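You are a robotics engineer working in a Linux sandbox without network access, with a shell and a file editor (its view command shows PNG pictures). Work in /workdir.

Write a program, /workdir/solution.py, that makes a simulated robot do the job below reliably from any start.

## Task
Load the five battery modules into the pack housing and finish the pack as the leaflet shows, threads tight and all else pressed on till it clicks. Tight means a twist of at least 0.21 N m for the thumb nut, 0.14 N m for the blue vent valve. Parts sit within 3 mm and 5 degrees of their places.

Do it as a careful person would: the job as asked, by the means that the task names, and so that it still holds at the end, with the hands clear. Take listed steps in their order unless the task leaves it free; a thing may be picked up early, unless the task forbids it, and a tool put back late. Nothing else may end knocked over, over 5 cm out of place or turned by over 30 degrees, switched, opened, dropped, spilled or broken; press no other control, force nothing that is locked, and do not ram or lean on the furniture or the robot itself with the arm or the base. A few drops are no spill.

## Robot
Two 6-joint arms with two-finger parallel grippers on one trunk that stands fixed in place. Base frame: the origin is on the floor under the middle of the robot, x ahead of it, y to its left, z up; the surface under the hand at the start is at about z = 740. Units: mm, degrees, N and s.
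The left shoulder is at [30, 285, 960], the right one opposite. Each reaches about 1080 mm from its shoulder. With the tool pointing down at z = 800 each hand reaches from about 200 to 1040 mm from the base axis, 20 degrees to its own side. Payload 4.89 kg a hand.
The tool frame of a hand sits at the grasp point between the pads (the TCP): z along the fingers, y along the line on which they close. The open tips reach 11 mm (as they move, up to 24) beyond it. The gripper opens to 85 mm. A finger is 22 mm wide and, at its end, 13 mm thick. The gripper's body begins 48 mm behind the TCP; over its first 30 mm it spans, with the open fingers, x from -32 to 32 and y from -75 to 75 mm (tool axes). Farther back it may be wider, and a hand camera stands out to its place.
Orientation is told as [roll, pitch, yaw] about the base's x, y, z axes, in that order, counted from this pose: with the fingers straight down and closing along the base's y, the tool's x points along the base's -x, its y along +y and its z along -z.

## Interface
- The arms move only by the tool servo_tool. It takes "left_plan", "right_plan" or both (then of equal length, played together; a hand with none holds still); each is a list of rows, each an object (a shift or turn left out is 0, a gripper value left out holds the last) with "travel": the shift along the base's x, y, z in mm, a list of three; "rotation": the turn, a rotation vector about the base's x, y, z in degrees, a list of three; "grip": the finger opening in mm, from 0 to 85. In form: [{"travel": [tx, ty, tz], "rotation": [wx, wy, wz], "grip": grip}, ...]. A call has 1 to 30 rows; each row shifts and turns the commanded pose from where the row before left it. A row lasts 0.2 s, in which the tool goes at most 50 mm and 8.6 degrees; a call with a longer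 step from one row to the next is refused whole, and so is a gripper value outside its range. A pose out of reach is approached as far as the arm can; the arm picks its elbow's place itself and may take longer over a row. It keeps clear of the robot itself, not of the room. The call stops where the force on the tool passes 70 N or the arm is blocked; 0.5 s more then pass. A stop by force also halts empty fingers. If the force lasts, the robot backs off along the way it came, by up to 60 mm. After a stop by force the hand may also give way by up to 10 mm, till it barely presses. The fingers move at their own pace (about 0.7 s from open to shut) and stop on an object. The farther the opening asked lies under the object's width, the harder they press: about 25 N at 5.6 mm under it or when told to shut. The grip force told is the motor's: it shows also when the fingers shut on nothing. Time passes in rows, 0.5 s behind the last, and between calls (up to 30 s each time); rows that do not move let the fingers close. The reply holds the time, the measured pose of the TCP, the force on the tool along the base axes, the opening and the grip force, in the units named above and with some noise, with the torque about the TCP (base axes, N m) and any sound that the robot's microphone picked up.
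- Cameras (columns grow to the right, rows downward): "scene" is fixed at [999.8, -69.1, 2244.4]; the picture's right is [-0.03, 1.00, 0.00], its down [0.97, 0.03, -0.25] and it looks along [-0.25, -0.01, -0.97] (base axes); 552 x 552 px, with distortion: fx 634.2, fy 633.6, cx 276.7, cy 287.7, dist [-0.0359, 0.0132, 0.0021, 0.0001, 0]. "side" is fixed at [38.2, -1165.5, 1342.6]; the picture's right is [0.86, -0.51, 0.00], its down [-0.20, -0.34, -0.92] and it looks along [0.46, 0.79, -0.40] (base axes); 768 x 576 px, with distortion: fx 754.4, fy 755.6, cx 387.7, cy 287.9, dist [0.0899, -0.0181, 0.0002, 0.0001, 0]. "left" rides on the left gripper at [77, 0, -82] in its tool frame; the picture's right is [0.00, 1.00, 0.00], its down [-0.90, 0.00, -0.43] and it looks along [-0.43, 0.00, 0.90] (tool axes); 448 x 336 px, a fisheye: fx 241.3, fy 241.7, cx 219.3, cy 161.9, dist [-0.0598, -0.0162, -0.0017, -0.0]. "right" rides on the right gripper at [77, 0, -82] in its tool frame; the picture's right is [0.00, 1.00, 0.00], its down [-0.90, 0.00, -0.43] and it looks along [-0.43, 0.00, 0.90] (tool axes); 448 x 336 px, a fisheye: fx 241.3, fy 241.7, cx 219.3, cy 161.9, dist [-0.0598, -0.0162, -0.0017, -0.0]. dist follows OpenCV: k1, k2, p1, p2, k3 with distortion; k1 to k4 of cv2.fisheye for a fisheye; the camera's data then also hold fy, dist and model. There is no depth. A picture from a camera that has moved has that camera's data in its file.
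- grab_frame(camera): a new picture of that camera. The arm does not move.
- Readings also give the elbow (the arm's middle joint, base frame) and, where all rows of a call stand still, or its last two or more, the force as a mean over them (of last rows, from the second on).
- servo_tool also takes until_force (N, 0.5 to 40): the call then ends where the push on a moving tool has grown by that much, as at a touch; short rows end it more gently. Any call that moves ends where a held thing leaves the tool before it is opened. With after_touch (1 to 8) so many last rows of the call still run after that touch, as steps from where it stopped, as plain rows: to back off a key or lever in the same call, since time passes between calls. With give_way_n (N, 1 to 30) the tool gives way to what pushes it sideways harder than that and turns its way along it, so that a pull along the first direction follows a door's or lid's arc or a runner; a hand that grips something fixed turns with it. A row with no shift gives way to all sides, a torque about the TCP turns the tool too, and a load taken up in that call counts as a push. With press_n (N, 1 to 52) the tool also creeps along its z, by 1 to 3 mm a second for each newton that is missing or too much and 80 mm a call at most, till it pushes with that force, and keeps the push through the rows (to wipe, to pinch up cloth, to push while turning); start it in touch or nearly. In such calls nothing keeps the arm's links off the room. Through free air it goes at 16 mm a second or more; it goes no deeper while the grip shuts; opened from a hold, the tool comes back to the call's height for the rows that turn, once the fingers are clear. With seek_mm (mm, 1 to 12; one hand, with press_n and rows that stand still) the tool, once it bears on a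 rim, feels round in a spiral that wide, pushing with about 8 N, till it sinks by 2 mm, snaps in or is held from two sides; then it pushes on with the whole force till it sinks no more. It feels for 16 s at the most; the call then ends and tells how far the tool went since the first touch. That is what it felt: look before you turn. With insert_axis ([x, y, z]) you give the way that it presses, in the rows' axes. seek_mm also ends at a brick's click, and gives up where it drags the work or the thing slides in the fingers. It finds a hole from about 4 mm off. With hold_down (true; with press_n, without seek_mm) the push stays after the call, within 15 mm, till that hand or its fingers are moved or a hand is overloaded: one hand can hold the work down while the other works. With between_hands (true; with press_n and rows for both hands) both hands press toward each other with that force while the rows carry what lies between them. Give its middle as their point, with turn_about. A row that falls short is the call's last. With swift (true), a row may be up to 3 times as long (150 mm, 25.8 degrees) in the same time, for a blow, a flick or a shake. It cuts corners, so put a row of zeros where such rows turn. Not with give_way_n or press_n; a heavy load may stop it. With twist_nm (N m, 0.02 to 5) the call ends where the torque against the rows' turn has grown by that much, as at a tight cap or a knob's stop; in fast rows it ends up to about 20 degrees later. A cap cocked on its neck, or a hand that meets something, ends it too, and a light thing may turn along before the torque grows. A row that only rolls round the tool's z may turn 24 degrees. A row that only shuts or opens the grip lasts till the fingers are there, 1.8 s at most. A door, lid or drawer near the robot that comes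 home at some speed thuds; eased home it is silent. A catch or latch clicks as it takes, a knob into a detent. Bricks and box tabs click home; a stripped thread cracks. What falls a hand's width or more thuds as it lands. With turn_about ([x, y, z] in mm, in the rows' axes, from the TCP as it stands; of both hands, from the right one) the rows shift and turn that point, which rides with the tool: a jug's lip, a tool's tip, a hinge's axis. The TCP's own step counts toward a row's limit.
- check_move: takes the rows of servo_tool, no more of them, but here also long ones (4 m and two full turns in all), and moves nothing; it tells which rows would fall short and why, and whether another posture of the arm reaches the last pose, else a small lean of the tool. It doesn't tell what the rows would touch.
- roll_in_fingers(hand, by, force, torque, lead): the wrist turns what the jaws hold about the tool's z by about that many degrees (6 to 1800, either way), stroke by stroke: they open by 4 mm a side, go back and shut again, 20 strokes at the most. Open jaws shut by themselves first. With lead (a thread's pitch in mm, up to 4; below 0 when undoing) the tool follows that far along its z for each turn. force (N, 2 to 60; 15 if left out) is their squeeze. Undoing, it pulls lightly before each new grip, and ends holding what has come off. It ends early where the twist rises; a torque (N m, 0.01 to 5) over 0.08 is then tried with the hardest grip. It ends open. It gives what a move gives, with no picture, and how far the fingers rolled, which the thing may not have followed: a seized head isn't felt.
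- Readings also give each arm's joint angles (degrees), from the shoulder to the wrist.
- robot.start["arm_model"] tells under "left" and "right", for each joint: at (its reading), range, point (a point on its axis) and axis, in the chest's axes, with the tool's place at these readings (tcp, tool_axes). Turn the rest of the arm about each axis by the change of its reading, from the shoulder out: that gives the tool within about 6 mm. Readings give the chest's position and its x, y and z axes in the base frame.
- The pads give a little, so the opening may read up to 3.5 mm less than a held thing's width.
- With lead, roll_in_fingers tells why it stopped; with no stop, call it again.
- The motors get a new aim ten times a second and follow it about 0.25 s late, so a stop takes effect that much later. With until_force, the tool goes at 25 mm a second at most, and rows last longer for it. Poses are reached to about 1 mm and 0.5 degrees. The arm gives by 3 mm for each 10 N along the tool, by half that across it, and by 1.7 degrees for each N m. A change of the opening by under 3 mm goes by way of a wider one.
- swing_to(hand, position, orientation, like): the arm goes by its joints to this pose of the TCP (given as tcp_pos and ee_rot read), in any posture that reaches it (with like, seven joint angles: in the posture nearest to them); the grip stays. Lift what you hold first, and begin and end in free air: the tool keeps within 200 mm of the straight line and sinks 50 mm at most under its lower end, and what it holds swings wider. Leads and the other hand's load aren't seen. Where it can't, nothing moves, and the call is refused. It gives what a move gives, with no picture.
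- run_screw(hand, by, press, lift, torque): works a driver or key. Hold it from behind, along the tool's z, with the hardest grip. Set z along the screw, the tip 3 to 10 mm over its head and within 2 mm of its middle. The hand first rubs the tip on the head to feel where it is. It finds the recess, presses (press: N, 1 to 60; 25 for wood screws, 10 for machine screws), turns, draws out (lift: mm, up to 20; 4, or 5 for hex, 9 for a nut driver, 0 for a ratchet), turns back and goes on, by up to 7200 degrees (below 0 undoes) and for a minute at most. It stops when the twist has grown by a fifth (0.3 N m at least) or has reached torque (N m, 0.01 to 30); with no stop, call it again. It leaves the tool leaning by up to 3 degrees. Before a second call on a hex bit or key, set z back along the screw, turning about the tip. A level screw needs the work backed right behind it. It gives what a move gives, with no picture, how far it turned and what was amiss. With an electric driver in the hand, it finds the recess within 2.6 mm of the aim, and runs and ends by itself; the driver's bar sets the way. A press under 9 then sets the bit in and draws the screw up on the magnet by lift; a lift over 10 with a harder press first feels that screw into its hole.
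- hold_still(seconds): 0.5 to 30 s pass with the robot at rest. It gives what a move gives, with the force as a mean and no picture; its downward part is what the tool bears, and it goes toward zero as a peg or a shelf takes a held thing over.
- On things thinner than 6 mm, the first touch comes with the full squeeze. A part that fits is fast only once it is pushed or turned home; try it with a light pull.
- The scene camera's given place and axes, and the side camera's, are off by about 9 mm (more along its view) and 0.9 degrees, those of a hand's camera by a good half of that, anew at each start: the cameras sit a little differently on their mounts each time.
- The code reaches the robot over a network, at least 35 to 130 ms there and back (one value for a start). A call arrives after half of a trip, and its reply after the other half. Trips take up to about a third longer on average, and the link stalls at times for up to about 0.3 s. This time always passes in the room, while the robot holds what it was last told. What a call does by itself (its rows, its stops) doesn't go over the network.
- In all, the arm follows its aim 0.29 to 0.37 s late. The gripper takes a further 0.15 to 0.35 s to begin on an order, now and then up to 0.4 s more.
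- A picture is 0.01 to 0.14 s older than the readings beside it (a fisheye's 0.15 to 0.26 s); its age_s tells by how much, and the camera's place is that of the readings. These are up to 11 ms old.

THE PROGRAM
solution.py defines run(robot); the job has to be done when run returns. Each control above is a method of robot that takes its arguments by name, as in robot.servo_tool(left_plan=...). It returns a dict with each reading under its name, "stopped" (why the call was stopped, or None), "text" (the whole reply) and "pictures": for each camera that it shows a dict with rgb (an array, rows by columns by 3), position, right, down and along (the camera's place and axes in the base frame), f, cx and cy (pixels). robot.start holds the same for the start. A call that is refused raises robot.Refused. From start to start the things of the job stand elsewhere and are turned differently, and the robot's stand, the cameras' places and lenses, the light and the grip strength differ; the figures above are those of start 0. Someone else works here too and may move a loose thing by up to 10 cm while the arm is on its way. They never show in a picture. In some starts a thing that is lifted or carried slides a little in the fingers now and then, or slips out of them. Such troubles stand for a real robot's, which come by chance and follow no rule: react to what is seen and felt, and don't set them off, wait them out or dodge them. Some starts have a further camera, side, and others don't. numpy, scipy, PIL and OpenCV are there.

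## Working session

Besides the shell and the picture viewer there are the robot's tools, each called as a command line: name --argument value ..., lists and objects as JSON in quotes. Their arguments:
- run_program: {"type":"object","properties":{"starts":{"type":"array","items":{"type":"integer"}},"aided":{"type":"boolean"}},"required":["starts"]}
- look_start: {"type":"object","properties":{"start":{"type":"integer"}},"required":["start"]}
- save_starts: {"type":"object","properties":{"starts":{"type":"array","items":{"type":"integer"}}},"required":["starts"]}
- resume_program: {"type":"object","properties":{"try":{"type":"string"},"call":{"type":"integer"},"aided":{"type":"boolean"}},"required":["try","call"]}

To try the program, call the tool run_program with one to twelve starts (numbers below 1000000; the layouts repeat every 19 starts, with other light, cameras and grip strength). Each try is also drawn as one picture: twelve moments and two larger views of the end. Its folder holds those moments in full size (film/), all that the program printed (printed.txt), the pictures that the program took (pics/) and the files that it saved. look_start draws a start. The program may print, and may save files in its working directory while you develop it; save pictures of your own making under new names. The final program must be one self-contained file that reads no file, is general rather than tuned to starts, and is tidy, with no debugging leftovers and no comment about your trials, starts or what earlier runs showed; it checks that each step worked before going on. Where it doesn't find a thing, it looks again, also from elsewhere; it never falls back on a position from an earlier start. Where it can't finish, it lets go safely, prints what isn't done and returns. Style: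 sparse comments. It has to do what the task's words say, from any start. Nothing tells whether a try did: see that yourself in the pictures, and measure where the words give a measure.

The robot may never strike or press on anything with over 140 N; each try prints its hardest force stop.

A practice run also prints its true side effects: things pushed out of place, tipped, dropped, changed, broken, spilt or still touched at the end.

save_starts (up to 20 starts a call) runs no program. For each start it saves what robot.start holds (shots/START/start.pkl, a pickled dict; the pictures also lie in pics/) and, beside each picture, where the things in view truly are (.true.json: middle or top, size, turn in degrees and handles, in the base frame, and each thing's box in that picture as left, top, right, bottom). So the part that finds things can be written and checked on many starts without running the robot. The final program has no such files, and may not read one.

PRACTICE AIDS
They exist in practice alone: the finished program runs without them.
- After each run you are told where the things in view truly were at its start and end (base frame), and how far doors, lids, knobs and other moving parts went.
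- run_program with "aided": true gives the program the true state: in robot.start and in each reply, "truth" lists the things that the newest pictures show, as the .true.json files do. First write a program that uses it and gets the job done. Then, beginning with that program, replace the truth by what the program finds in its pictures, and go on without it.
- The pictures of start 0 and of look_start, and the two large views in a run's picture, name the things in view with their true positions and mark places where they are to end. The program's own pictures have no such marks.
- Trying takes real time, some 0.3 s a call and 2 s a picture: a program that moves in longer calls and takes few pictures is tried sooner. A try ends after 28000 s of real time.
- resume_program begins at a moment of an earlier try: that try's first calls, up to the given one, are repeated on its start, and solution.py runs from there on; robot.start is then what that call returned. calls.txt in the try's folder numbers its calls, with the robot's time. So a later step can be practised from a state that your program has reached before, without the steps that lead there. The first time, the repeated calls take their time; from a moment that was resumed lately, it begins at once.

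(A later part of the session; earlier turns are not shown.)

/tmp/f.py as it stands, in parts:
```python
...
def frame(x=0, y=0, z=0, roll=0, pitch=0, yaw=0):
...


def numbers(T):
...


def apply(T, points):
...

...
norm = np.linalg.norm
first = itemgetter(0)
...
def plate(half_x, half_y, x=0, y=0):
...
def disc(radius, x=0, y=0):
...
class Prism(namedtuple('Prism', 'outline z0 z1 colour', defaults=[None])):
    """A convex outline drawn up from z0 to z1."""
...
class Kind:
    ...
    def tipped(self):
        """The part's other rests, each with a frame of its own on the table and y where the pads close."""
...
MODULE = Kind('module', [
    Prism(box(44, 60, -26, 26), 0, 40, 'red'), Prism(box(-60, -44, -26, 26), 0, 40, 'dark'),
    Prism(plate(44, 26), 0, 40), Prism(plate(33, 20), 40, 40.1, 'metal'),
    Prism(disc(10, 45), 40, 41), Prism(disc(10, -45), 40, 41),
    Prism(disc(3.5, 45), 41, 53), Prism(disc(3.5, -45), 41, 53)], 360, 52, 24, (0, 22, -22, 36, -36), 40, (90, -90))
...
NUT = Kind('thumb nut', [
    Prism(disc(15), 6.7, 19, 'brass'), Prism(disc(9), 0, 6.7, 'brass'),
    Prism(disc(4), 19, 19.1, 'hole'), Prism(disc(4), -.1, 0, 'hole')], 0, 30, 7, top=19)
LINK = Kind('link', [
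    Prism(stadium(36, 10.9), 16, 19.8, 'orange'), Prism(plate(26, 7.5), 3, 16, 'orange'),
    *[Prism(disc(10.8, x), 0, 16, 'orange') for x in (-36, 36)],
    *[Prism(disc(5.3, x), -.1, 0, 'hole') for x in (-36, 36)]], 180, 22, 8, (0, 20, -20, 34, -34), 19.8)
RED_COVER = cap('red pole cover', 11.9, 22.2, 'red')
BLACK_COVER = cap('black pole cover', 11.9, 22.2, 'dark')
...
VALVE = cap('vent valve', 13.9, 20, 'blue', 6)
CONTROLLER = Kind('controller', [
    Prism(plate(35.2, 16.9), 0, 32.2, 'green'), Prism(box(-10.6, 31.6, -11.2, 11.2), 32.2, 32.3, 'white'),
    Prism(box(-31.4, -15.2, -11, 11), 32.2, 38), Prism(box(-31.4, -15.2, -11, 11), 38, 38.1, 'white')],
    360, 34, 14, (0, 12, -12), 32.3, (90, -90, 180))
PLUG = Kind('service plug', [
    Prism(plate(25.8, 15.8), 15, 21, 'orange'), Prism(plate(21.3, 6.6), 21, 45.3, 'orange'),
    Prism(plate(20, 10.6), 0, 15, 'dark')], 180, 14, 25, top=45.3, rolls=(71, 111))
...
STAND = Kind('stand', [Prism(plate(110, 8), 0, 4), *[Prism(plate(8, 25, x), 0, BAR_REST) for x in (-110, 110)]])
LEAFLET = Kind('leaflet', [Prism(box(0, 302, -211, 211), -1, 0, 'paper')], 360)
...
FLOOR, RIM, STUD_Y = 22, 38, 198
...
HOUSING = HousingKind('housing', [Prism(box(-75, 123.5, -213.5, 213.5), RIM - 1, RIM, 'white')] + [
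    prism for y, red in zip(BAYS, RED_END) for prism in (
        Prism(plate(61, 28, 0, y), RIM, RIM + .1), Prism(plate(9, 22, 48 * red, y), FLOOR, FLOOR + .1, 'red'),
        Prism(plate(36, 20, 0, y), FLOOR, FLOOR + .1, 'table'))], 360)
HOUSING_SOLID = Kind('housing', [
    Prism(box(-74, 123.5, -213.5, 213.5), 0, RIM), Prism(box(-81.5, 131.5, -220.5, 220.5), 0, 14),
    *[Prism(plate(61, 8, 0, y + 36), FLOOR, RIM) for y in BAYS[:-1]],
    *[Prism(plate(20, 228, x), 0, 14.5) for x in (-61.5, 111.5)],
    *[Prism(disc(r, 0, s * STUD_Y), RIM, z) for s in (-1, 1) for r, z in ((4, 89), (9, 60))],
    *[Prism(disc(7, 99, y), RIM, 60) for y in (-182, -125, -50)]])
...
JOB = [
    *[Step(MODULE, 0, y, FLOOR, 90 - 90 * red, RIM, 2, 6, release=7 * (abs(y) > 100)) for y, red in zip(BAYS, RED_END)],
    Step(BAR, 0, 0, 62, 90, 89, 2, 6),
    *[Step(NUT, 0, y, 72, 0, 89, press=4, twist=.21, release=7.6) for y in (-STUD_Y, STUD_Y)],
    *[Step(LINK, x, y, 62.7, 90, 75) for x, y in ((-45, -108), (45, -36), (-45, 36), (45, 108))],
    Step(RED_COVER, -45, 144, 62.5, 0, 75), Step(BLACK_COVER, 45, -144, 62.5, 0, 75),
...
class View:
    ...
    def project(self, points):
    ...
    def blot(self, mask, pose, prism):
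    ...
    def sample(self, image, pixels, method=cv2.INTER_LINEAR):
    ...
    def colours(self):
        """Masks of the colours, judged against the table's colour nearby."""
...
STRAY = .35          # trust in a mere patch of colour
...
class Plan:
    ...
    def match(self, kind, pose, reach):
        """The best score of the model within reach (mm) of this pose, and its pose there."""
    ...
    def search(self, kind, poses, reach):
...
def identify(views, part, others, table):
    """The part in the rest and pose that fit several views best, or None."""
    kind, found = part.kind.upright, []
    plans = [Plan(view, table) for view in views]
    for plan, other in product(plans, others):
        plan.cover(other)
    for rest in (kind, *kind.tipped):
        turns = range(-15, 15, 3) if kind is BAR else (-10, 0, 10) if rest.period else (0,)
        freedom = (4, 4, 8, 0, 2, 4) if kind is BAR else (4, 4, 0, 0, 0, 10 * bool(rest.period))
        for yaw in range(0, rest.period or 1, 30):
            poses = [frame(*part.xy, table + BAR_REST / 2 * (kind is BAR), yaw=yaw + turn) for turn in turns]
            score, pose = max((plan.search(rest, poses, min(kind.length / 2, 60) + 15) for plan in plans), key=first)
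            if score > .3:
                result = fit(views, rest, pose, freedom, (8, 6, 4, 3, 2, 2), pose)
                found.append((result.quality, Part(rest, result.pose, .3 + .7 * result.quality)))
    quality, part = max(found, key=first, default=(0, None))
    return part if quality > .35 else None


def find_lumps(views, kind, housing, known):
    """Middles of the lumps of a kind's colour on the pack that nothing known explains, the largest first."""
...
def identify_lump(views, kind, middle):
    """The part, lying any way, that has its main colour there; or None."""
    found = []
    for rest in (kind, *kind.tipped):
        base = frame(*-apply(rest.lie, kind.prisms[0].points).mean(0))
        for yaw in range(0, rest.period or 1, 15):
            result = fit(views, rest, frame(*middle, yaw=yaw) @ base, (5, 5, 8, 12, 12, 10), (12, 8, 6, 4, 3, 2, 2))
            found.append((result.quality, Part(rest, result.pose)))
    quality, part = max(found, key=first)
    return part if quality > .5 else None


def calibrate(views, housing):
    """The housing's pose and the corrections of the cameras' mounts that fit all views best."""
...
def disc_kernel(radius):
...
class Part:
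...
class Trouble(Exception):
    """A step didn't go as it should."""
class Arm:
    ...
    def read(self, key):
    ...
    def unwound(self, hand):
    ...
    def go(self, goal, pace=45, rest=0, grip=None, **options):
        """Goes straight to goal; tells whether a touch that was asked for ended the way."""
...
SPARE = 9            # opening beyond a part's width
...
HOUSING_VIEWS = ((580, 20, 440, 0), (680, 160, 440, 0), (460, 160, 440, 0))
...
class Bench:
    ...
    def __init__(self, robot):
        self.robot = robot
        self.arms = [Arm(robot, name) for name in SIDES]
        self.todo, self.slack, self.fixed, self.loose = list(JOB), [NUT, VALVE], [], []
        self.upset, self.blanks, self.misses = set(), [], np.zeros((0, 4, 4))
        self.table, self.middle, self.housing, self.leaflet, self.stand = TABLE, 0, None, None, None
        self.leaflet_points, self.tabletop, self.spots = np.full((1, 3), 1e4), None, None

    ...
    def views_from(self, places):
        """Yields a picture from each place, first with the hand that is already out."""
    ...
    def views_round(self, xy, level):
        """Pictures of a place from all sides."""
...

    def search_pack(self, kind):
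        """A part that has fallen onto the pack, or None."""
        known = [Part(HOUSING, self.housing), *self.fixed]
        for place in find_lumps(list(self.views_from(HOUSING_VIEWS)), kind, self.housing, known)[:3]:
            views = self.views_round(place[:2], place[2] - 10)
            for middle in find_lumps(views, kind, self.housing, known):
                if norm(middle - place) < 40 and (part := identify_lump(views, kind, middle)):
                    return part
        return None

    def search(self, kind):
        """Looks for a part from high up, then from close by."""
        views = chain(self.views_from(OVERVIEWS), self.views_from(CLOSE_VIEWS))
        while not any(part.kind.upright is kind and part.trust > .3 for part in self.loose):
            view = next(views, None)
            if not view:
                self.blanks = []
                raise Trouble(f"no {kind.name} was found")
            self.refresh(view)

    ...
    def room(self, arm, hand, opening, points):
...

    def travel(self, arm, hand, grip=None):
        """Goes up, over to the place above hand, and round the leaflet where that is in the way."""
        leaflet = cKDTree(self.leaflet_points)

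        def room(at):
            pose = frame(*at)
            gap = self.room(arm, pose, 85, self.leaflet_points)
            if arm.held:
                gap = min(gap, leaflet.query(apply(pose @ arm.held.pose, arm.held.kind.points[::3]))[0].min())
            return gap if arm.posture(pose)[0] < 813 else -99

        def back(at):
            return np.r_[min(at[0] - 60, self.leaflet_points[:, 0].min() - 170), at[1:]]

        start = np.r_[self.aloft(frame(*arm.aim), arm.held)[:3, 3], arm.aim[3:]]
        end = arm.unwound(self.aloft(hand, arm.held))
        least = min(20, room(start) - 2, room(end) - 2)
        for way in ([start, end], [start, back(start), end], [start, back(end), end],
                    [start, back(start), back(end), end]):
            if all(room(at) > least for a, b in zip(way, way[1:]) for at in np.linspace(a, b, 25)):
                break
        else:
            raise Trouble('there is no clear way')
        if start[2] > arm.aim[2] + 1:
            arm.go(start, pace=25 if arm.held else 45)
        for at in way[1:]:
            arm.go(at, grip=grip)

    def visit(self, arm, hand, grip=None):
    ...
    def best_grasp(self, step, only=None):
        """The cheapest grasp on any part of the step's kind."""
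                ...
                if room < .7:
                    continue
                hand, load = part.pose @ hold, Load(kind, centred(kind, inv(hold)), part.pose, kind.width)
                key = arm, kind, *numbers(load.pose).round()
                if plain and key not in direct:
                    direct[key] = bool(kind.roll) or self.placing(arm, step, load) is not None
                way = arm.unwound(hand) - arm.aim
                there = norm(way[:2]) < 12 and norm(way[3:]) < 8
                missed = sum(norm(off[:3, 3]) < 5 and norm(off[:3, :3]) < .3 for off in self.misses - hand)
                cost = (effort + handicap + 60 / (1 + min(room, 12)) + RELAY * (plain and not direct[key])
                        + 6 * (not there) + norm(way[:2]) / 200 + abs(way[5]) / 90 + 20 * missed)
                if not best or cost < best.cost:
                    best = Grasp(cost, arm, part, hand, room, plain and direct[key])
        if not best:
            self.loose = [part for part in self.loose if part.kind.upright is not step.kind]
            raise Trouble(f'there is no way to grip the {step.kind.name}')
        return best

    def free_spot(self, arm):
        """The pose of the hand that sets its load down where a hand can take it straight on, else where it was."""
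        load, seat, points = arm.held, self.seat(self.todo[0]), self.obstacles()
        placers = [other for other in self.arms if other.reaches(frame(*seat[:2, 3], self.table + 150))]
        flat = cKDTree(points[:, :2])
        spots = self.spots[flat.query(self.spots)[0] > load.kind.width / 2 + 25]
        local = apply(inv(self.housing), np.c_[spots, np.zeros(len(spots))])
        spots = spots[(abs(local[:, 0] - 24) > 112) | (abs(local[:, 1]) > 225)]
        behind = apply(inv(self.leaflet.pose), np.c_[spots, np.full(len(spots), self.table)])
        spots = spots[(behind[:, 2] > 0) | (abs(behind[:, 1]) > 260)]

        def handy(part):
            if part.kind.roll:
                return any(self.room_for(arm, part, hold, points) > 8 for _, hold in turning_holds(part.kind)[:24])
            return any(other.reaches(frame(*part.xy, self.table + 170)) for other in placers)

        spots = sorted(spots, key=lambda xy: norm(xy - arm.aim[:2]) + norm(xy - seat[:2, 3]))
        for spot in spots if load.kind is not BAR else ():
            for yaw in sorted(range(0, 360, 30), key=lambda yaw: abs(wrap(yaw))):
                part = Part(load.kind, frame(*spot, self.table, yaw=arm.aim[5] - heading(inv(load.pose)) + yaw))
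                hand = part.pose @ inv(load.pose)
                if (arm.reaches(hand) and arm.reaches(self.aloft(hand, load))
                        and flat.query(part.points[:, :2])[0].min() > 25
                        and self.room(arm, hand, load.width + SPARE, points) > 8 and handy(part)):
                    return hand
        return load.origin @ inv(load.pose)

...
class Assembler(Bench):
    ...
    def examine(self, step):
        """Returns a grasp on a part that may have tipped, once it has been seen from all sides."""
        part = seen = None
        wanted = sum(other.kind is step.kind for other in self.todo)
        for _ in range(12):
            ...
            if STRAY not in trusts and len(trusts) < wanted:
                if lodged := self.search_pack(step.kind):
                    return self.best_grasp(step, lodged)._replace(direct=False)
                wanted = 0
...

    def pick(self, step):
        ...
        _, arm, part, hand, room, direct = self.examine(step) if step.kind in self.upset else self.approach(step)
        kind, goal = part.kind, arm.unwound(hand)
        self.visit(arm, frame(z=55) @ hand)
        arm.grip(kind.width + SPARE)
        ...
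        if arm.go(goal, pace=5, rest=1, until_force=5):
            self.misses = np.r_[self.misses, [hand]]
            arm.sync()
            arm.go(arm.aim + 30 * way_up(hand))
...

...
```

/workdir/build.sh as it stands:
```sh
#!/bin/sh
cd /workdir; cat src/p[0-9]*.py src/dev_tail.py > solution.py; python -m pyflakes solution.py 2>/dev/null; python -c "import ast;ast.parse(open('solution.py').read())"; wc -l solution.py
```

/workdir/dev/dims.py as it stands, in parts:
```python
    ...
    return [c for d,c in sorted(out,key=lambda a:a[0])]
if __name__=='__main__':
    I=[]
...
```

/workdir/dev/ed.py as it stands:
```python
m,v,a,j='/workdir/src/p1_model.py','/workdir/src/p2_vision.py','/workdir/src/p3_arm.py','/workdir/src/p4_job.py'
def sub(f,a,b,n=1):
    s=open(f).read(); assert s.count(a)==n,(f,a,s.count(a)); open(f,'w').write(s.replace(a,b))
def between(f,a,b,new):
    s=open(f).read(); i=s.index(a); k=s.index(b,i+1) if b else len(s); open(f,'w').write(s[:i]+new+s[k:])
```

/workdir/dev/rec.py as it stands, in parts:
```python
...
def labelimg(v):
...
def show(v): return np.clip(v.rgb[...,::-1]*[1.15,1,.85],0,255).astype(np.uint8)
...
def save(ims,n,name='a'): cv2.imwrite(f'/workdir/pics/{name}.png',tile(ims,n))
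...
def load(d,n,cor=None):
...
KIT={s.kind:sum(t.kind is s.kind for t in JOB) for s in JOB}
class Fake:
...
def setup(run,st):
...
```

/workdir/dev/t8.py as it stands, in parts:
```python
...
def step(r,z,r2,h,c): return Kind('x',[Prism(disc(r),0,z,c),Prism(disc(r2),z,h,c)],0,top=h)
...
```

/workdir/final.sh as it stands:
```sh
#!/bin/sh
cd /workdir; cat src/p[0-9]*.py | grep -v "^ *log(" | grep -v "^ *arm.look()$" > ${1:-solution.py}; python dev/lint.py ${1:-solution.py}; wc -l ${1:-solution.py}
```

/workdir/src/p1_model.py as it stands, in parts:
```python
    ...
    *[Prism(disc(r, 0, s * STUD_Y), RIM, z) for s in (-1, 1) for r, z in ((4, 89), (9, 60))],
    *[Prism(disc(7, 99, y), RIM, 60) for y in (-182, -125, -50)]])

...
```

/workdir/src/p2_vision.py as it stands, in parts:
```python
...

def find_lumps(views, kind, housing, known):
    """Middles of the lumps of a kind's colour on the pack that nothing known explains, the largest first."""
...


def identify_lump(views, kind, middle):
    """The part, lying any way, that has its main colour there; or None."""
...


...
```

```bash
cd /workdir; grep -n -B12 -A3 "no clear way" runs/033_start8/log.txt | head -30 | cut -c1-170; echo; grep -B8 "RESULT service plug ERROR" runs/033_start4/log.txt | cut -c1-170; echo; grep -B8 "RESULT link ERROR" runs/033_start10/log.txt | cut -c1-170; echo; grep -A7 "^LOAD module" runs/033_start0/log.txt | head -24 | cut -c1-170; grep -h "^PROBE module" runs/033_*/log.txt | wc -l;  grep -h "^LOWER module" runs/033_*/log.txt | wc -l; grep -h "^TROUBLE" runs/033_*/log.txt | cut -c1-70 | sort | uniq -c | sort -rn
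```

```text
755-   #684 1231.9 r 7 651.7 -65.8 884.1 R 0.0 47.7 179.9 F -0.1 1.0 -0.1 M 0.0 -0.02 -0.08 g 85.3 0.0 
756-   #685 1233.4 r 1 651.8 -66.1 884.0 R -0.1 47.7 179.8 F 0.0 -0.1 -0.6 M -0.01 0.01 0.02 g 36.4 0.1 
757-   #686 1234.7 r 3 651.8 -66.0 883.1 R -0.1 47.7 179.8 F -0.1 0.7 -0.4 M -0.04 -0.01 -0.02 g 36.4 0.0 
758-   #687 1236.0 r 3 652.3 -65.0 880.0 R -0.1 47.7 179.8 F 0.0 -0.1 0.2 M -0.01 0.01 0.01 g 36.4 0.0 
759-   #688 1237.3 r 3 652.4 -65.2 877.0 R -0.1 47.7 179.8 F 0.5 0.4 -0.3 M 0.02 -0.01 -0.05 g 36.4 0.0 
760-   #689 1238.6 r 3 651.7 -63.6 874.0 R -0.1 47.7 179.8 F -0.4 -0.1 0.7 M 0.0 -0.02 0.02 g 36.4 0.1 
761-   #690 1241.5 r 11 651.7 -63.9 828.9 R -0.1 47.7 179.8 F -0.4 0.3 0.6 M -0.01 0.03 0.01 g 36.4 0.0 
762-   #691 1243.0 r 1 651.7 -63.9 828.9 R -0.1 47.7 179.8 F -0.6 -0.4 0.3 M -0.01 0.01 0.0 g 27.7 33.8 
763-   #692 1244.1 r 2 651.7 -63.9 828.9 R -0.1 47.7 179.8 F 0.1 -0.1 0.3 M 0.0 0.01 0.05 g 27.7 34.0 
764-   #693 1245.3 r 2 651.7 -63.9 828.9 R -0.1 47.7 179.8 F -0.5 0.9 -0.3 M -0.03 -0.01 -0.04 g 27.7 33.9 
765-   #694 view 160 right
766-GRIP vent valve 180 False [10.62, 0.0, -27.02, 0.0, -47.96, 0.0] seen [0.44, -0.01, 1.95, 0.01, -0.68, -0.0] 0.85 0.5
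767:TROUBLE there is no clear way
768-   #695 1246.7 r 2 651.7 -63.9 828.9 R -0.1 47.7 179.8 F 0.2 -0.1 -0.3 M 0.05 0.02 -0.02 g 27.7 33.8 
769:TROUBLE there is no clear way
770-   #696 1248.0 r 2 651.7 -63.9 828.9 R -0.1 47.7 179.8 F 0.4 -0.1 0.0 M 0.03 0.01 0.0 g 27.7 33.7 
771:TROUBLE there is no clear way
772-RESULT vent valve FAILED []
773-   #698 1249.3 r 2 651.7 -63.9 828.9 R -0.1 47.7 179.8 F -0.3 0.0 0.8 M 0.0 -0.01 0.01 g 27.7 33.9 
774:RESULT service plug ERROR there is no clear way []
775-   #700 1250.6 r 2 651.7 -63.9 828.9 R -0.1 47.7 179.8 F 0.9 -0.3 0.0 M -0.04 0.02 0.01 g 27.7 33.9 
776-   #701 1251.8 r 2 652.1 -65.3 865.5 R -0.1 47.7 179.8 F 0.0 -1.2 0.7 M 0.0 0.01 0.01 g 27.7 34.0 
777-   #702 1254.1 r 8 622.2 191.4 866.2 R 0.0 47.9 119.6 F -0.7 0.2 0.0 M 0.05 0.01 -0.02 g 27.3 34.3 

   #554 960.3 r 1 800.3 -479.2 863.8 R 0.0 0.0 -28.1 F 0.6 -0.2 0.7 M 0.0 0.01 -0.01 g 23.2 0.0 
   #555 964.1 r 16 799.5 -479.8 789.7 R 0.0 0.0 -28.1 F -1.0 -0.1 0.4 M 0.01 0.0 -0.02 g 23.2 0.0 
   #556 965.6 r 1 799.5 -479.9 789.7 R 0.0 0.0 -28.1 F 0.1 0.3 0.0 M 0.02 -0.01 0.01 g 3.1 0.0 
   #557 966.7 r 2 799.5 -479.9 789.7 R 0.0 0.0 -28.1 F 0.0 -0.2 -0.5 M 0.01 -0.04 0.01 g 3.1 0.0 
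   #558 967.7 r 2 799.5 -479.9 789.7 R 0.0 0.0 -28.1 F 0.2 0.2 0.5 M 0.02 0.01 -0.02 g 3.1 0.1 
   #559 view 118 right
GRIP service plug 0 True [0.22, 0.0, -49.4, 0.0, 0.0, 180.0] seen [0.0, 0.0, 0.0, 0.0, 0.0, -0.0] 0 0.0
   #560 969.3 r 1 799.5 -479.9 789.7 R 0.0 0.0 -28.1 F 0.2 -0.8 -0.3 M -0.03 -0.02 0.07 g 22.8 0.0 
RESULT service plug ERROR the service plug wasn't where it had been seen []

   #1265 2178.8 r 1 638.2 -344.2 863.7 R -0.1 0.2 -4.1 F -0.1 -0.1 -0.3 M 0.03 0.0 -0.04 g 31.4 0.0 
   #1266 2183.5 r 20 641.1 -344.0 770.6 R -0.1 0.2 -4.1 F -0.4 0.1 -0.5 M 0.0 0.03 0.01 g 31.4 0.0 
   #1267 2184.8 r 1 641.1 -344.0 770.6 R -0.1 0.2 -4.1 F 0.4 0.1 0.1 M 0.01 0.0 0.01 g 9.8 0.1 
   #1268 2186.0 r 2 641.1 -344.0 770.6 R -0.1 0.2 -4.1 F 0.7 -0.1 0.0 M 0.01 -0.01 0.02 g 9.8 0.0 
   #1269 2187.2 r 2 641.1 -344.0 770.6 R -0.1 0.2 -4.1 F -0.6 0.0 -1.1 M -0.03 -0.01 0.0 g 9.8 0.0 
   #1270 view 319 right
GRIP link 0 True [-2.19, 0.0, -30.49, 0.0, -0.2, 0.0] seen [0.0, -0.0, 0.0, 0.0, 0.0, -0.0] 0 0.0
   #1271 2188.7 r 1 641.1 -344.0 770.6 R -0.1 0.2 -4.1 F -0.3 -0.8 0.0 M 0.0 0.0 -0.01 g 31.1 0.0 
RESULT link ERROR the link wasn't where it had been seen [([544.0, -425.0, 750.0], 91.0, 0), ([589.0, -292.0, 750.0], -5.0, 0), ([724.0, -547.0, 750.0], 9.0, 0), ([719.0,

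LOAD module [-1.61, -0.54, -0.22, 0.05, 1.51, -0.06] 0.53 0.87 1.65
   #98 161.3 r 12 583.4 -173.4 834.4 R 0.1 0.6 0.3 F -0.7 -0.2 -5.3 M 0.01 0.0 -0.02 g 52.2 24.4 
   #99 162.6 r 3 584.2 -173.1 831.9 R 0.1 0.1 -0.2 F -0.6 0.5 -4.5 M -0.01 -0.01 0.0 g 52.2 24.5 
   #100 163.9 r 3 585.1 -173.4 829.2 R 0.1 0.1 -0.2 F 0.7 0.3 -4.5 M 0.01 0.0 0.0 g 52.2 24.5 
   #101 165.2 r 3 585.4 -173.4 826.3 R 0.1 0.1 -0.2 F -1.3 0.7 -5.0 M 0.02 -0.03 0.0 g 52.2 25.0 
   #102 167.8 r 10 585.3 -173.5 817.4 R 0.1 0.6 -0.1 F 0.4 -0.2 -4.9 M 0.04 -0.01 -0.02 g 52.2 24.3 
PROBE module [0.0, 0.0] [-0.14, 0.44, -5.8, 0.1, 0.3, -0.04] [0.88, -0.52, -0.08, 0.03, 0.0, -0.02]
   #103 169.3 r 4 585.5 -174.5 814.5 R 0.1 0.6 -0.1 F 0.0 0.5 -4.9 M 0.01 0.02 0.02 g 52.2 24.6 
--
LOAD module [0.41, 0.13, -0.71, 0.04, -0.7, 0.01] 0.6 0.9 0.58
   #128 209.6 r 12 584.3 -101.6 834.5 R -0.1 -0.5 179.8 F -0.6 -0.5 -4.9 M 0.01 -0.01 0.01 g 52.0 24.7 
   #129 210.8 r 3 584.2 -101.7 831.8 R -0.1 -0.5 179.8 F -0.4 0.2 -4.3 M 0.03 -0.02 0.02 g 52.0 25.0 
   #130 212.1 r 3 584.3 -101.6 829.5 R -0.1 -0.5 179.8 F -0.3 0.1 -4.0 M -0.02 -0.01 0.03 g 52.0 24.5 
   #131 213.4 r 3 584.5 -102.7 826.9 R 0.4 0.0 179.8 F -0.2 -0.4 -4.5 M -0.04 0.02 0.0 g 52.0 24.4 
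   #132 216.1 r 10 584.6 -102.4 817.8 R 0.3 0.0 179.8 F -0.6 -0.1 -5.0 M 0.04 0.02 0.03 g 52.0 24.8 
PROBE module [0.0, 0.0] [0.45, -0.47, -5.3, 0.3, 0.3, -0.14] [-0.22, 0.05, -0.58, 0.04, 0.02, 0.02]
   #133 218.2 r 8 584.6 -101.8 807.2 R 0.2 -0.1 179.8 F 0.9 -0.1 -3.9 M -0.02 -0.08 0.02 g 52.0 24.7 stopped in row 8 (right hand): the force on the tool changed by as mu
--
LOAD module [0.21, -0.03, -0.32, -0.07, -0.07, 0.04] 0.65 1.0 0.16
   #267 463.2 l 12 585.2 -30.0 835.8 R 0.2 -0.3 179.7 F 0.2 0.1 -5.2 M -0.01 -0.05 -0.01 g 52.1 25.0 
   #268 464.5 l 3 584.9 -31.1 832.6 R 0.2 0.2 -179.8 F 0.1 0.2 -5.5 M 0.01 -0.02 -0.02 g 52.1 24.8 
   #269 465.7 l 3 585.0 -29.2 828.8 R -0.3 -0.3 179.7 F 0.2 0.0 -4.2 M -0.03 0.0 0.01 g 52.1 24.9 
   #270 467.0 l 3 585.2 -29.2 825.1 R -0.3 -0.3 179.7 F 0.1 -0.2 -4.8 M 0.01 -0.02 -0.01 g 52.1 24.6 
   #271 469.7 l 10 585.1 -29.4 817.3 R 0.1 0.0 -179.9 F 0.7 0.0 -5.8 M 0.01 -0.02 0.03 g 52.1 24.8 
59
56
     13 TROUBLE there is no way to grip the module
      5 TROUBLE no black pole cover was found
      4 TROUBLE no red pole cover was found
      4 TROUBLE no module was found
      3 TROUBLE there is no way to grip the vent valve
      3 TROUBLE there is no way to grip the link
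      3 TROUBLE there is no way to grip the black pole cover
      3 TROUBLE there is no clear way
      3 TROUBLE the fingers met something over the coolant cap
      3 TROUBLE the fingers met something over the controller
      3 TROUBLE stopped in row 1 (left hand): the held thing left the tool; th
      2 TROUBLE no controller was found
      1 TROUBLE the module wasn't where it had been seen
      1 TROUBLE the module slid in the fingers
      1 TROUBLE the fingers met something over the vent valve
      1 TROUBLE the fingers met something over the red pole cover
      1 TROUBLE the fingers met something over the module
      1 TROUBLE the fingers met something over the black pole cover
      1 TROUBLE stopped in row 5 (right hand): the held thing left the tool; t
      1 TROUBLE stopped in row 5 (left hand): the held thing left the tool; th
      1 TROUBLE something is in the way
      1 TROUBLE no service plug was found
```

```bash
cd /workdir; cat > /tmp/e3.py <<'EOF'
import sys; sys.path.insert(0,'/workdir/dev')
from ed import *
sub(m,'''    *[Prism(disc(7, 99, y), RIM, 60) for y in (-182, -125, -50)]])''','''    *[Prism(disc(7, 99, y), RIM, 60) for y in (-182, -125, -50)], Prism(plate(15, 25, 99, 35), RIM, 51, 'orange')])''')
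between(v,'def find_lumps','def identify_lump','''def find_lumps(views, kind, middle, half_x, half_y, known):
    """Places in a box about middle that show the kind's colour from all sides, the largest first."""
    colour = 'yellow' if kind is NUT else kind.prisms[0].colour
    alike = {'yellow': ('yellow', 'brass'), 'dark': ('dark', 'grey')}.get(colour, (colour,))
    grid = apply(middle, np.moveaxis(np.mgrid[-half_x:half_x:3, -half_y:half_y:3, -45:45:3], 0, -1))
    shown = hits = 0
    for view in views:
        open_ = view.usable.copy()
        for part in known:
            for prism in part.kind.prisms:
                if prism.colour in alike:
                    view.blot(open_, part.pose @ part.kind.lie, prism)
        open_ = cv2.erode(open_, disc_kernel(2))
        pixels = view.project(grid.reshape(len(grid), -1, 3))
        shown = shown + view.sample(open_, pixels, cv2.INTER_NEAREST)
        hits = hits + view.sample(open_ * view.colours()[colour], pixels, cv2.INTER_NEAREST)
    labels, count = ndimage.label((hits > .7 * np.maximum(shown, 3)).reshape(grid.shape[:3]))
    lumps = sorted((grid[labels == label] for label in range(1, count + 1)), key=len, reverse=True)
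    log('LUMPS', [(len(lump), lump.mean(0).round().tolist()) for lump in lumps[:4]])
    return [lump.mean(0) for lump in lumps if len(lump) > 120]


''')
EOF
python /tmp/e3.py; cat > dev/t44.py <<'EOF'
from rec import *
import rec,re
def log(*a): print('   ',*[np.round(x,2) if isinstance(x,(float,np.floating)) else x for x in a])
rec.log=log
def episodes(run,st):
    d,H,cor=setup(run,st); L=open(d+'/log.txt').read().split('\n')
    for i,l in enumerate(L):
        if l.startswith('TOSSED'):
            name=re.match(r'TOSSED (.*?) \[',l)[1]; truth=eval(l[l.index('['):]); groups=[]; views=[]
            for x in L[i:]:
                if ' view ' in x: views.append(int(x.split()[2]))
                if x.startswith(('LUMPS','INSPECT')): groups.append((x.split()[0],views[-6:]))
                if x.startswith('RESULT'): break
            yield next(k for k in KIT if k.name==name),truth,groups,d,H,cor
def known_for(H,n=6): return [Part(HOUSING,H),Part(HOUSING_SOLID,H)]+[Part(s.kind,H@frame(s.x,s.y,s.z,yaw=s.yaw)) for s in JOB[:n]]
if __name__=='__main__':
    ims=[]
    for st in range(12):
        for kind,truth,groups,d,H,cor in episodes(33,st):
            if kind is BLACK_COVER:
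                print(st,truth,[g[0][0] for g in groups]); ns=next((g[1] for g in groups if g[0]=='LUMPS'),None)
                if ns:
                    V=[load(d,n,cor) for n in ns]; find_lumps(V,kind,H@frame(25,0,68),110,231,known_for(H))
                    u=V[0].project(np.array(truth[0][0])); c=V[0].project(H[:3,3]+[20,0,50]).astype(int)
                    for im in (show(V[0]),labelimg(V[0])):
                        cv2.circle(im,tuple(u.astype(int)),12,(0,255,0),1); ims.append(cv2.resize(im[c[1]-70:c[1]+70,max(c[0]-130,0):c[0]+130],(390,210),interpolation=0))
    save(ims,4)
EOF
cd dev; python t44.py
```

```text
0 [([630.0, -174.0, 815.0], 7.0, 0)] ['I', 'L', 'L', 'L', 'L', 'I', 'I', 'I', 'I']
    LUMPS [(1115, [702.0, 107.0, 777.0]), (268, [714.0, -173.0, 771.0]), (49, [632.0, 187.0, 775.0]), (37, [552.0, 187.0, 777.0])]
1 [([566.0, -38.0, 808.0], -90.0, 90)] ['L', 'L', 'L', 'L', 'I', 'I', 'I', 'I', 'I']
    LUMPS [(717, [649.0, 209.0, 775.0]), (462, [569.0, -39.0, 799.0]), (128, [661.0, -57.0, 774.0]), (113, [664.0, 46.0, 769.0])]
3 [([626.0, 84.0, 808.0], 90.0, 90)] ['L', 'L', 'L', 'L', 'I', 'I', 'I']
    LUMPS [(1297, [696.0, 249.0, 777.0]), (1062, [624.0, 83.0, 806.0]), (51, [713.0, -48.0, 770.0]), (46, [716.0, -51.0, 764.0])]
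5 [([616.0, -21.0, 813.0], -114.0, 0)] ['L', 'L', 'L', 'L', 'I', 'I']
    LUMPS [(742, [619.0, -23.0, 808.0]), (695, [707.0, 211.0, 775.0]), (101, [714.0, -83.0, 771.0]), (53, [567.0, 190.0, 780.0])]
6 [([592.0, -3.0, 789.0], 106.0, 90)] ['L', 'L', 'L', 'L', 'L', 'L']
    LUMPS [(759, [591.0, -4.0, 789.0]), (330, [407.0, 171.0, 770.0]), (256, [416.0, -191.0, 774.0]), (256, [449.0, -97.0, 787.0])]Traceback (most recent call last):
  File "/workdir/dev/t44.py", line 26, in <module>
    cv2.circle(im,tuple(u.astype(int)),12,(0,255,0),1); ims.append(cv2.resize(im[c[1]-70:c[1]+70,max(c[0]-130,0):c[0]+130],(390,210),interpolation=0))
                                                                   ~~~~~~~~~~^^^^^^^^^^^^^^^^^^^^^^^^^^^^^^^^^^^^^^^^^^^^^^^^^^^^^^^^^^^^^^^^^^^^^^^^
cv2.error: OpenCV(4.12.0) /io/opencv/modules/imgproc/src/resize.cpp:4208: error: (-215:Assertion failed) !ssize.empty() in function 'resize'
```

View /workdir/pics/a.png

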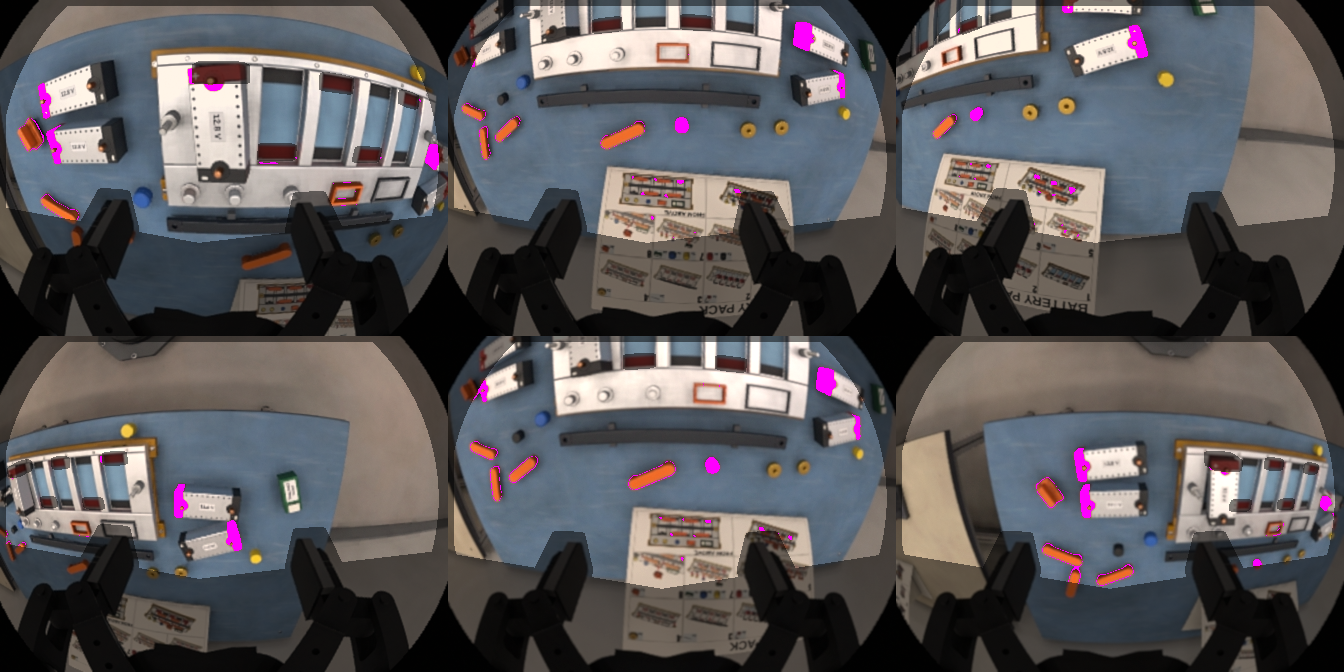

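```bash
cd /workdir; cat > /tmp/e4.py <<'EOF'
import sys; sys.path.insert(0,'/workdir/dev')
from ed import *
sub(m,'''for y in (-182, -125, -50)], Prism(plate(15, 25, 99, 35), RIM, 51, 'orange')])''','''for y in (-182, -125, -50)],
    Prism(plate(15, 25, 99, 35), RIM, 51, 'orange'), Prism(plate(21, 39, 99, 135), RIM, 45, 'dark')])''')
sub(v,"    return part if quality > .5 else None\n\n\ndef calibrate","    return part if quality > .35 else None\n\n\ndef calibrate")
between(j,'    def search_pack(self, kind):','    def search(self, kind)','''    def search_lodged(self, kind):
        """A part that has fallen onto the pack or leans on something, or None."""
        known = [Part(HOUSING, self.housing), *self.fixed, *(part for part in self.loose if part.trust != STRAY)]
        places = find_lumps(list(self.views_from(HOUSING_VIEWS)), kind, self.housing @ frame(25, 0, 68), 125, 240, known)
        for place in places[:2] + [np.r_[blank, self.table + 25] for blank in self.blanks[:2]]:
            views = self.views_round(place[:2], place[2] - 10)
            for middle in find_lumps(views, kind, frame(*place), 50, 50, known)[:2]:
                if part := identify_lump(views, kind, middle):
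                    return part
        return None

''')
sub(j,"self.search_pack(step.kind)","self.search_lodged(step.kind)")
sub(j,'''    def travel(self, arm, hand, grip=None):
        """Goes up, over to the place above hand, and round the leaflet where that is in the way."""''','''    def route(self, arm, hand):
        """A way up, over to the place above hand, and round the leaflet where that is in the way; or None."""''')
sub(j,'''                break
        else:
            raise Trouble('there is no clear way')
        if start[2] > arm.aim[2] + 1:
            arm.go(start, pace=25 if arm.held else 45)
''','''                return way
        return None

    def travel(self, arm, hand, grip=None):
        way = self.route(arm, hand)
        if not way:
            raise Trouble('there is no clear way')
        if way[0][2] > arm.aim[2] + 1:
            arm.go(way[0], pace=25 if arm.held else 45)
''')
sub(j,'''                        and self.room(arm, hand, load.width + SPARE, points) > 8 and handy(part)):''','''                        and self.room(arm, hand, load.width + SPARE, points) > 8
                        and handy(part) and self.route(arm, hand)):''')
sub(j,'''            self.misses = np.r_[self.misses, [hand]]
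''','')
sub(j,'''        kind, goal = part.kind, arm.unwound(hand)
''','''        kind, goal, self.tried = part.kind, arm.unwound(hand), np.r_[self.tried, [hand]]
''')
sub(j,"self.upset, self.blanks, self.misses =","self.upset, self.blanks, self.tried =")
sub(j,"missed = sum(norm(off[:3, 3]) < 5 and norm(off[:3, :3]) < .3 for off in self.misses - hand)","tries = sum(norm(off[:3, 3]) < 5 and norm(off[:3, :3]) < .3 for off in self.tried - hand)")
sub(j,"20 * missed","20 * tries")
EOF
python /tmp/e4.py; ./final.sh /tmp/f.py; cat > dev/t45.py <<'EOF'
from t44 import *
# offline: lumps and fits for the failed episodes, with the new masks
todo={0:(LINK,CONTROLLER),5:(PLUG,RED_COVER,BLACK_COVER),6:(BLACK_COVER,),1:(BLACK_COVER,),3:(BLACK_COVER,),9:(BLACK_COVER,),10:(BLACK_COVER,),11:(MODULE,)}
for st,kinds in todo.items():
    for kind,truth,groups,d,H,cor in episodes(33,st):
        if kind in kinds:
            print(st,kind.name,[t for t in truth if t[0][2]>770 and t[0][2] not in (788,789) or kind is not MODULE and t[0][2]>770],''.join(g[0][0] for g in groups))
            K=known_for(H,2 if kind is MODULE else 6)
            ns=next(g[1] for g in groups if g[0]=='LUMPS')
            P=find_lumps([load(d,n,cor) for n in ns],kind,H@frame(25,0,68),125,240,K)
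            if kind is MODULE:
                V=[load(d,n,cor) for n in groups[0][1]]
                for mid in find_lumps(V,kind,frame(638,-98,765),50,50,K)[:2]: identify_lump(V,kind,mid)
EOF
cd dev; python t45.py
```

```text
undefined set()
unused {'__init__', '__post_init__', 'run', '_'} unused attrs set()
unknown self attrs {'z0', 'z1'}
long [1137]
1643 /tmp/f.py
0 link [([657.0, -118.0, 789.0], 90.0, 88)] LLLLI
    LUMPS [(3681, [656.0, -119.0, 796.0]), (86, [630.0, 113.0, 810.0]), (82, [630.0, -31.0, 810.0]), (42, [539.0, -102.0, 807.0])]
0 controller [] LL
    LUMPS [(674, [656.0, 70.0, 804.0]), (4, [674.0, 94.0, 765.0]), (3, [668.0, 41.0, 780.0]), (2, [683.0, 91.0, 823.0])]
5 service plug [] LLLL
    LUMPS [(3853, [547.0, -7.0, 815.0]), (48, [630.0, 214.0, 811.0]), (25, [630.0, 71.0, 811.0]), (22, [540.0, 141.0, 810.0])]
5 red pole cover [([658.0, 196.0, 797.0], -118.0, 78)] LL
    LUMPS [(798, [657.0, 195.0, 796.0]), (4, [642.0, 175.0, 841.0]), (3, [641.0, 178.0, 832.0]), (1, [641.0, 184.0, 823.0])]
5 black pole cover [([616.0, -21.0, 813.0], -114.0, 0)] LLLLII
    LUMPS [(742, [619.0, -23.0, 808.0]), (101, [714.0, -83.0, 771.0]), (54, [713.0, 119.0, 774.0]), (53, [567.0, 190.0, 780.0])]
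6 black pole cover [([592.0, -3.0, 789.0], 106.0, 90)] LLLLLL
    LUMPS [(759, [591.0, -4.0, 789.0]), (330, [407.0, 171.0, 770.0]), (256, [416.0, -191.0, 774.0]), (256, [449.0, -97.0, 787.0])]
1 black pole cover [([566.0, -38.0, 808.0], -90.0, 90)] LLLLIIIII
    LUMPS [(462, [569.0, -39.0, 799.0]), (128, [661.0, -57.0, 774.0]), (113, [664.0, 46.0, 769.0]), (105, [496.0, -49.0, 786.0])]
3 black pole cover [([626.0, 84.0, 808.0], 90.0, 90)] LLLLIII
    LUMPS [(1062, [624.0, 83.0, 806.0]), (106, [712.0, 164.0, 774.0]), (51, [713.0, -48.0, 770.0]), (46, [716.0, -51.0, 764.0])]
9 black pole cover [([608.0, -171.0, 789.0], -3.0, 90)] ILLLLLLLLLL
    LUMPS [(789, [607.0, -170.0, 799.0]), (77, [494.0, -147.0, 790.0]), (66, [663.0, -210.0, 771.0]), (58, [515.0, 89.0, 778.0])]
10 black pole cover [([521.0, -152.0, 813.0], -161.0, 90)] LLLLIIIIII
    LUMPS [(412, [517.0, -155.0, 792.0]), (246, [452.0, 88.0, 784.0]), (184, [454.0, -147.0, 788.0]), (131, [616.0, 52.0, 766.0])]
11 module [([705.0, -105.0, 780.0], 0.0, 90)] ILI
    LUMPS [(22, [634.0, -107.0, 843.0])]
    LUMPS [(1768, [654.0, -112.0, 781.0]), (1, [660.0, -103.0, 747.0])]
    LODGED module [ 653.62 -111.82  780.53] 0.72 90 [ 697.99 -110.93  753.9    -0.07  -13.68  179.61]
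```

```bash
cd /workdir; python - <<'EOF'
import sys; sys.path.insert(0,'/workdir/dev')
from ed import *
sub(j,'''        places = find_lumps(list(self.views_from(HOUSING_VIEWS)), kind, self.housing @ frame(25, 0, 68), 125, 240, known)
''','''        views = list(self.views_from(HOUSING_VIEWS))
        places = find_lumps(views, kind, self.housing @ frame(25, 0, 68), 125, 240, known)
''')
EOF
cat > dev/t46.py <<'EOF'
from t44 import *
d,H,cor=setup(33,3)
def bench():
    b=Assembler(Fake(3)); b.housing=H; b.table=H[2,3]; b.fixed=known_for(H)[1:]+[Part(STAND,frame(760,120,b.table,yaw=-90))]
    b.leaflet=Part(LEAFLET,frame(930,120,740,pitch=-60)); b.leaflet_points=apply(b.leaflet.pose, np.mgrid[0:302:21j, -214:214:30j, 4:5].reshape(3, -1).T)
    return b
print([l for l in open(d+'/log.txt') if l.startswith('LOCATE leaflet')][-1])
step=next(s for s in JOB if s.kind is VALVE)
for kind,xy in ((VALVE.tipped[1],(737.4,36)),(VALVE.tipped[0],(737.4,36)),(VALVE,(737.4,36))):
    b=bench(); b.loose=[Part(kind,frame(*xy,b.table),.8)]
    try: g=b.best_grasp(step); print(kind.roll,g.cost,g.arm.name,numbers(g.hand),g.room,g.direct)
    except Trouble as e: print(kind.roll,e)
EOF
cd dev; python t46.py; grep -E "^(INSPECT|TROUBLE|RESULT|TOSSED|LODGED)" /workdir/runs/033_start3/log.txt | cut -c1-150 | sed -n 8,32p
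```

```text
LOCATE leaflet 0.93 [937.73, 129.12, 739.92, 0.0, -60.0, -1.88]

180 there is no way to grip the vent valve
90 130.4600713971702 left [737.4   40.88 772.49 -16.     0.     0.  ] 3.283389817540602 False
0 57.436758661995654 left [737.4   36.   778.65   0.     0.     0.  ] 3.930000000000028 False
LODGED red pole cover [618.37, 286.02, 810.91] 0.53 0 [618.31, 287.36, 802.62, 6.75, -2.0, -1.52]
RESULT red pole cover rescued [([589.0, 381.0, 751.0], 57.0, 0)]
TOSSED black pole cover [([626.0, 84.0, 808.0], 90.0, 90)]
LODGED black pole cover [585.23, 115.14, 799.68] 0.4 90 [584.23, 117.01, 793.37, -0.03, 1.11, 1.31]
LODGED black pole cover [682.33, 258.2, 780.97] 0.33 90 [676.83, 260.74, 762.98, -0.89, -8.98, -0.86]
INSPECT black pole cover 0.35 [949.15, -96.96] 6 None
INSPECT black pole cover 0.35 [969.09, 348.56] 6 None
INSPECT black pole cover 0.35 [649.27, -466.0] 6 None
TROUBLE no black pole cover was found
RESULT black pole cover FAILED [([626.0, 84.0, 808.0], 90.0, 90)]
TOSSED vent valve []
INSPECT vent valve 0.35 [731.7, 38.26] 6 (180, np.float64(0.8), [737.4, 36.0, 739.9, 0.0, 0.0, 0.0])
TROUBLE there is no way to grip the vent valve
INSPECT vent valve 0.35 [731.75, 37.84] 6 (180, np.float64(0.77), [737.4, 36.1, 739.9, 0.0, 0.0, 0.0])
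TROUBLE there is no way to grip the vent valve
INSPECT vent valve 0.35 [732.02, 38.75] 6 (180, np.float64(0.82), [737.5, 36.0, 739.9, 0.0, 0.0, 0.0])
TROUBLE there is no way to grip the vent valve
RESULT vent valve FAILED []
TOSSED controller []
LODGED controller [689.25, 215.94, 804.08] 0.62 90 [691.45, 218.97, 785.38, 13.58, -0.71, -7.8]
TROUBLE the fingers met something over the controller
LODGED controller [689.18, 216.08, 804.15] 0.63 90 [691.29, 218.97, 785.05, 13.38, -0.72, -7.68]
TROUBLE the fingers met something over the controller
LODGED controller [689.35, 216.08, 803.89] 0.64 90 [691.24, 218.7, 785.24, 13.07, -0.35, -7.78]
RESULT controller rescued []
```

```bash
cd /workdir; ./final.sh /tmp/f.py; ./build.sh; cp -r src src_v034
```

```text
undefined set()
unused {'__post_init__', 'run', '__init__', '_'} unused attrs set()
unknown self attrs {'z0', 'z1'}
long []
1644 /tmp/f.py
1688 solution.py
```

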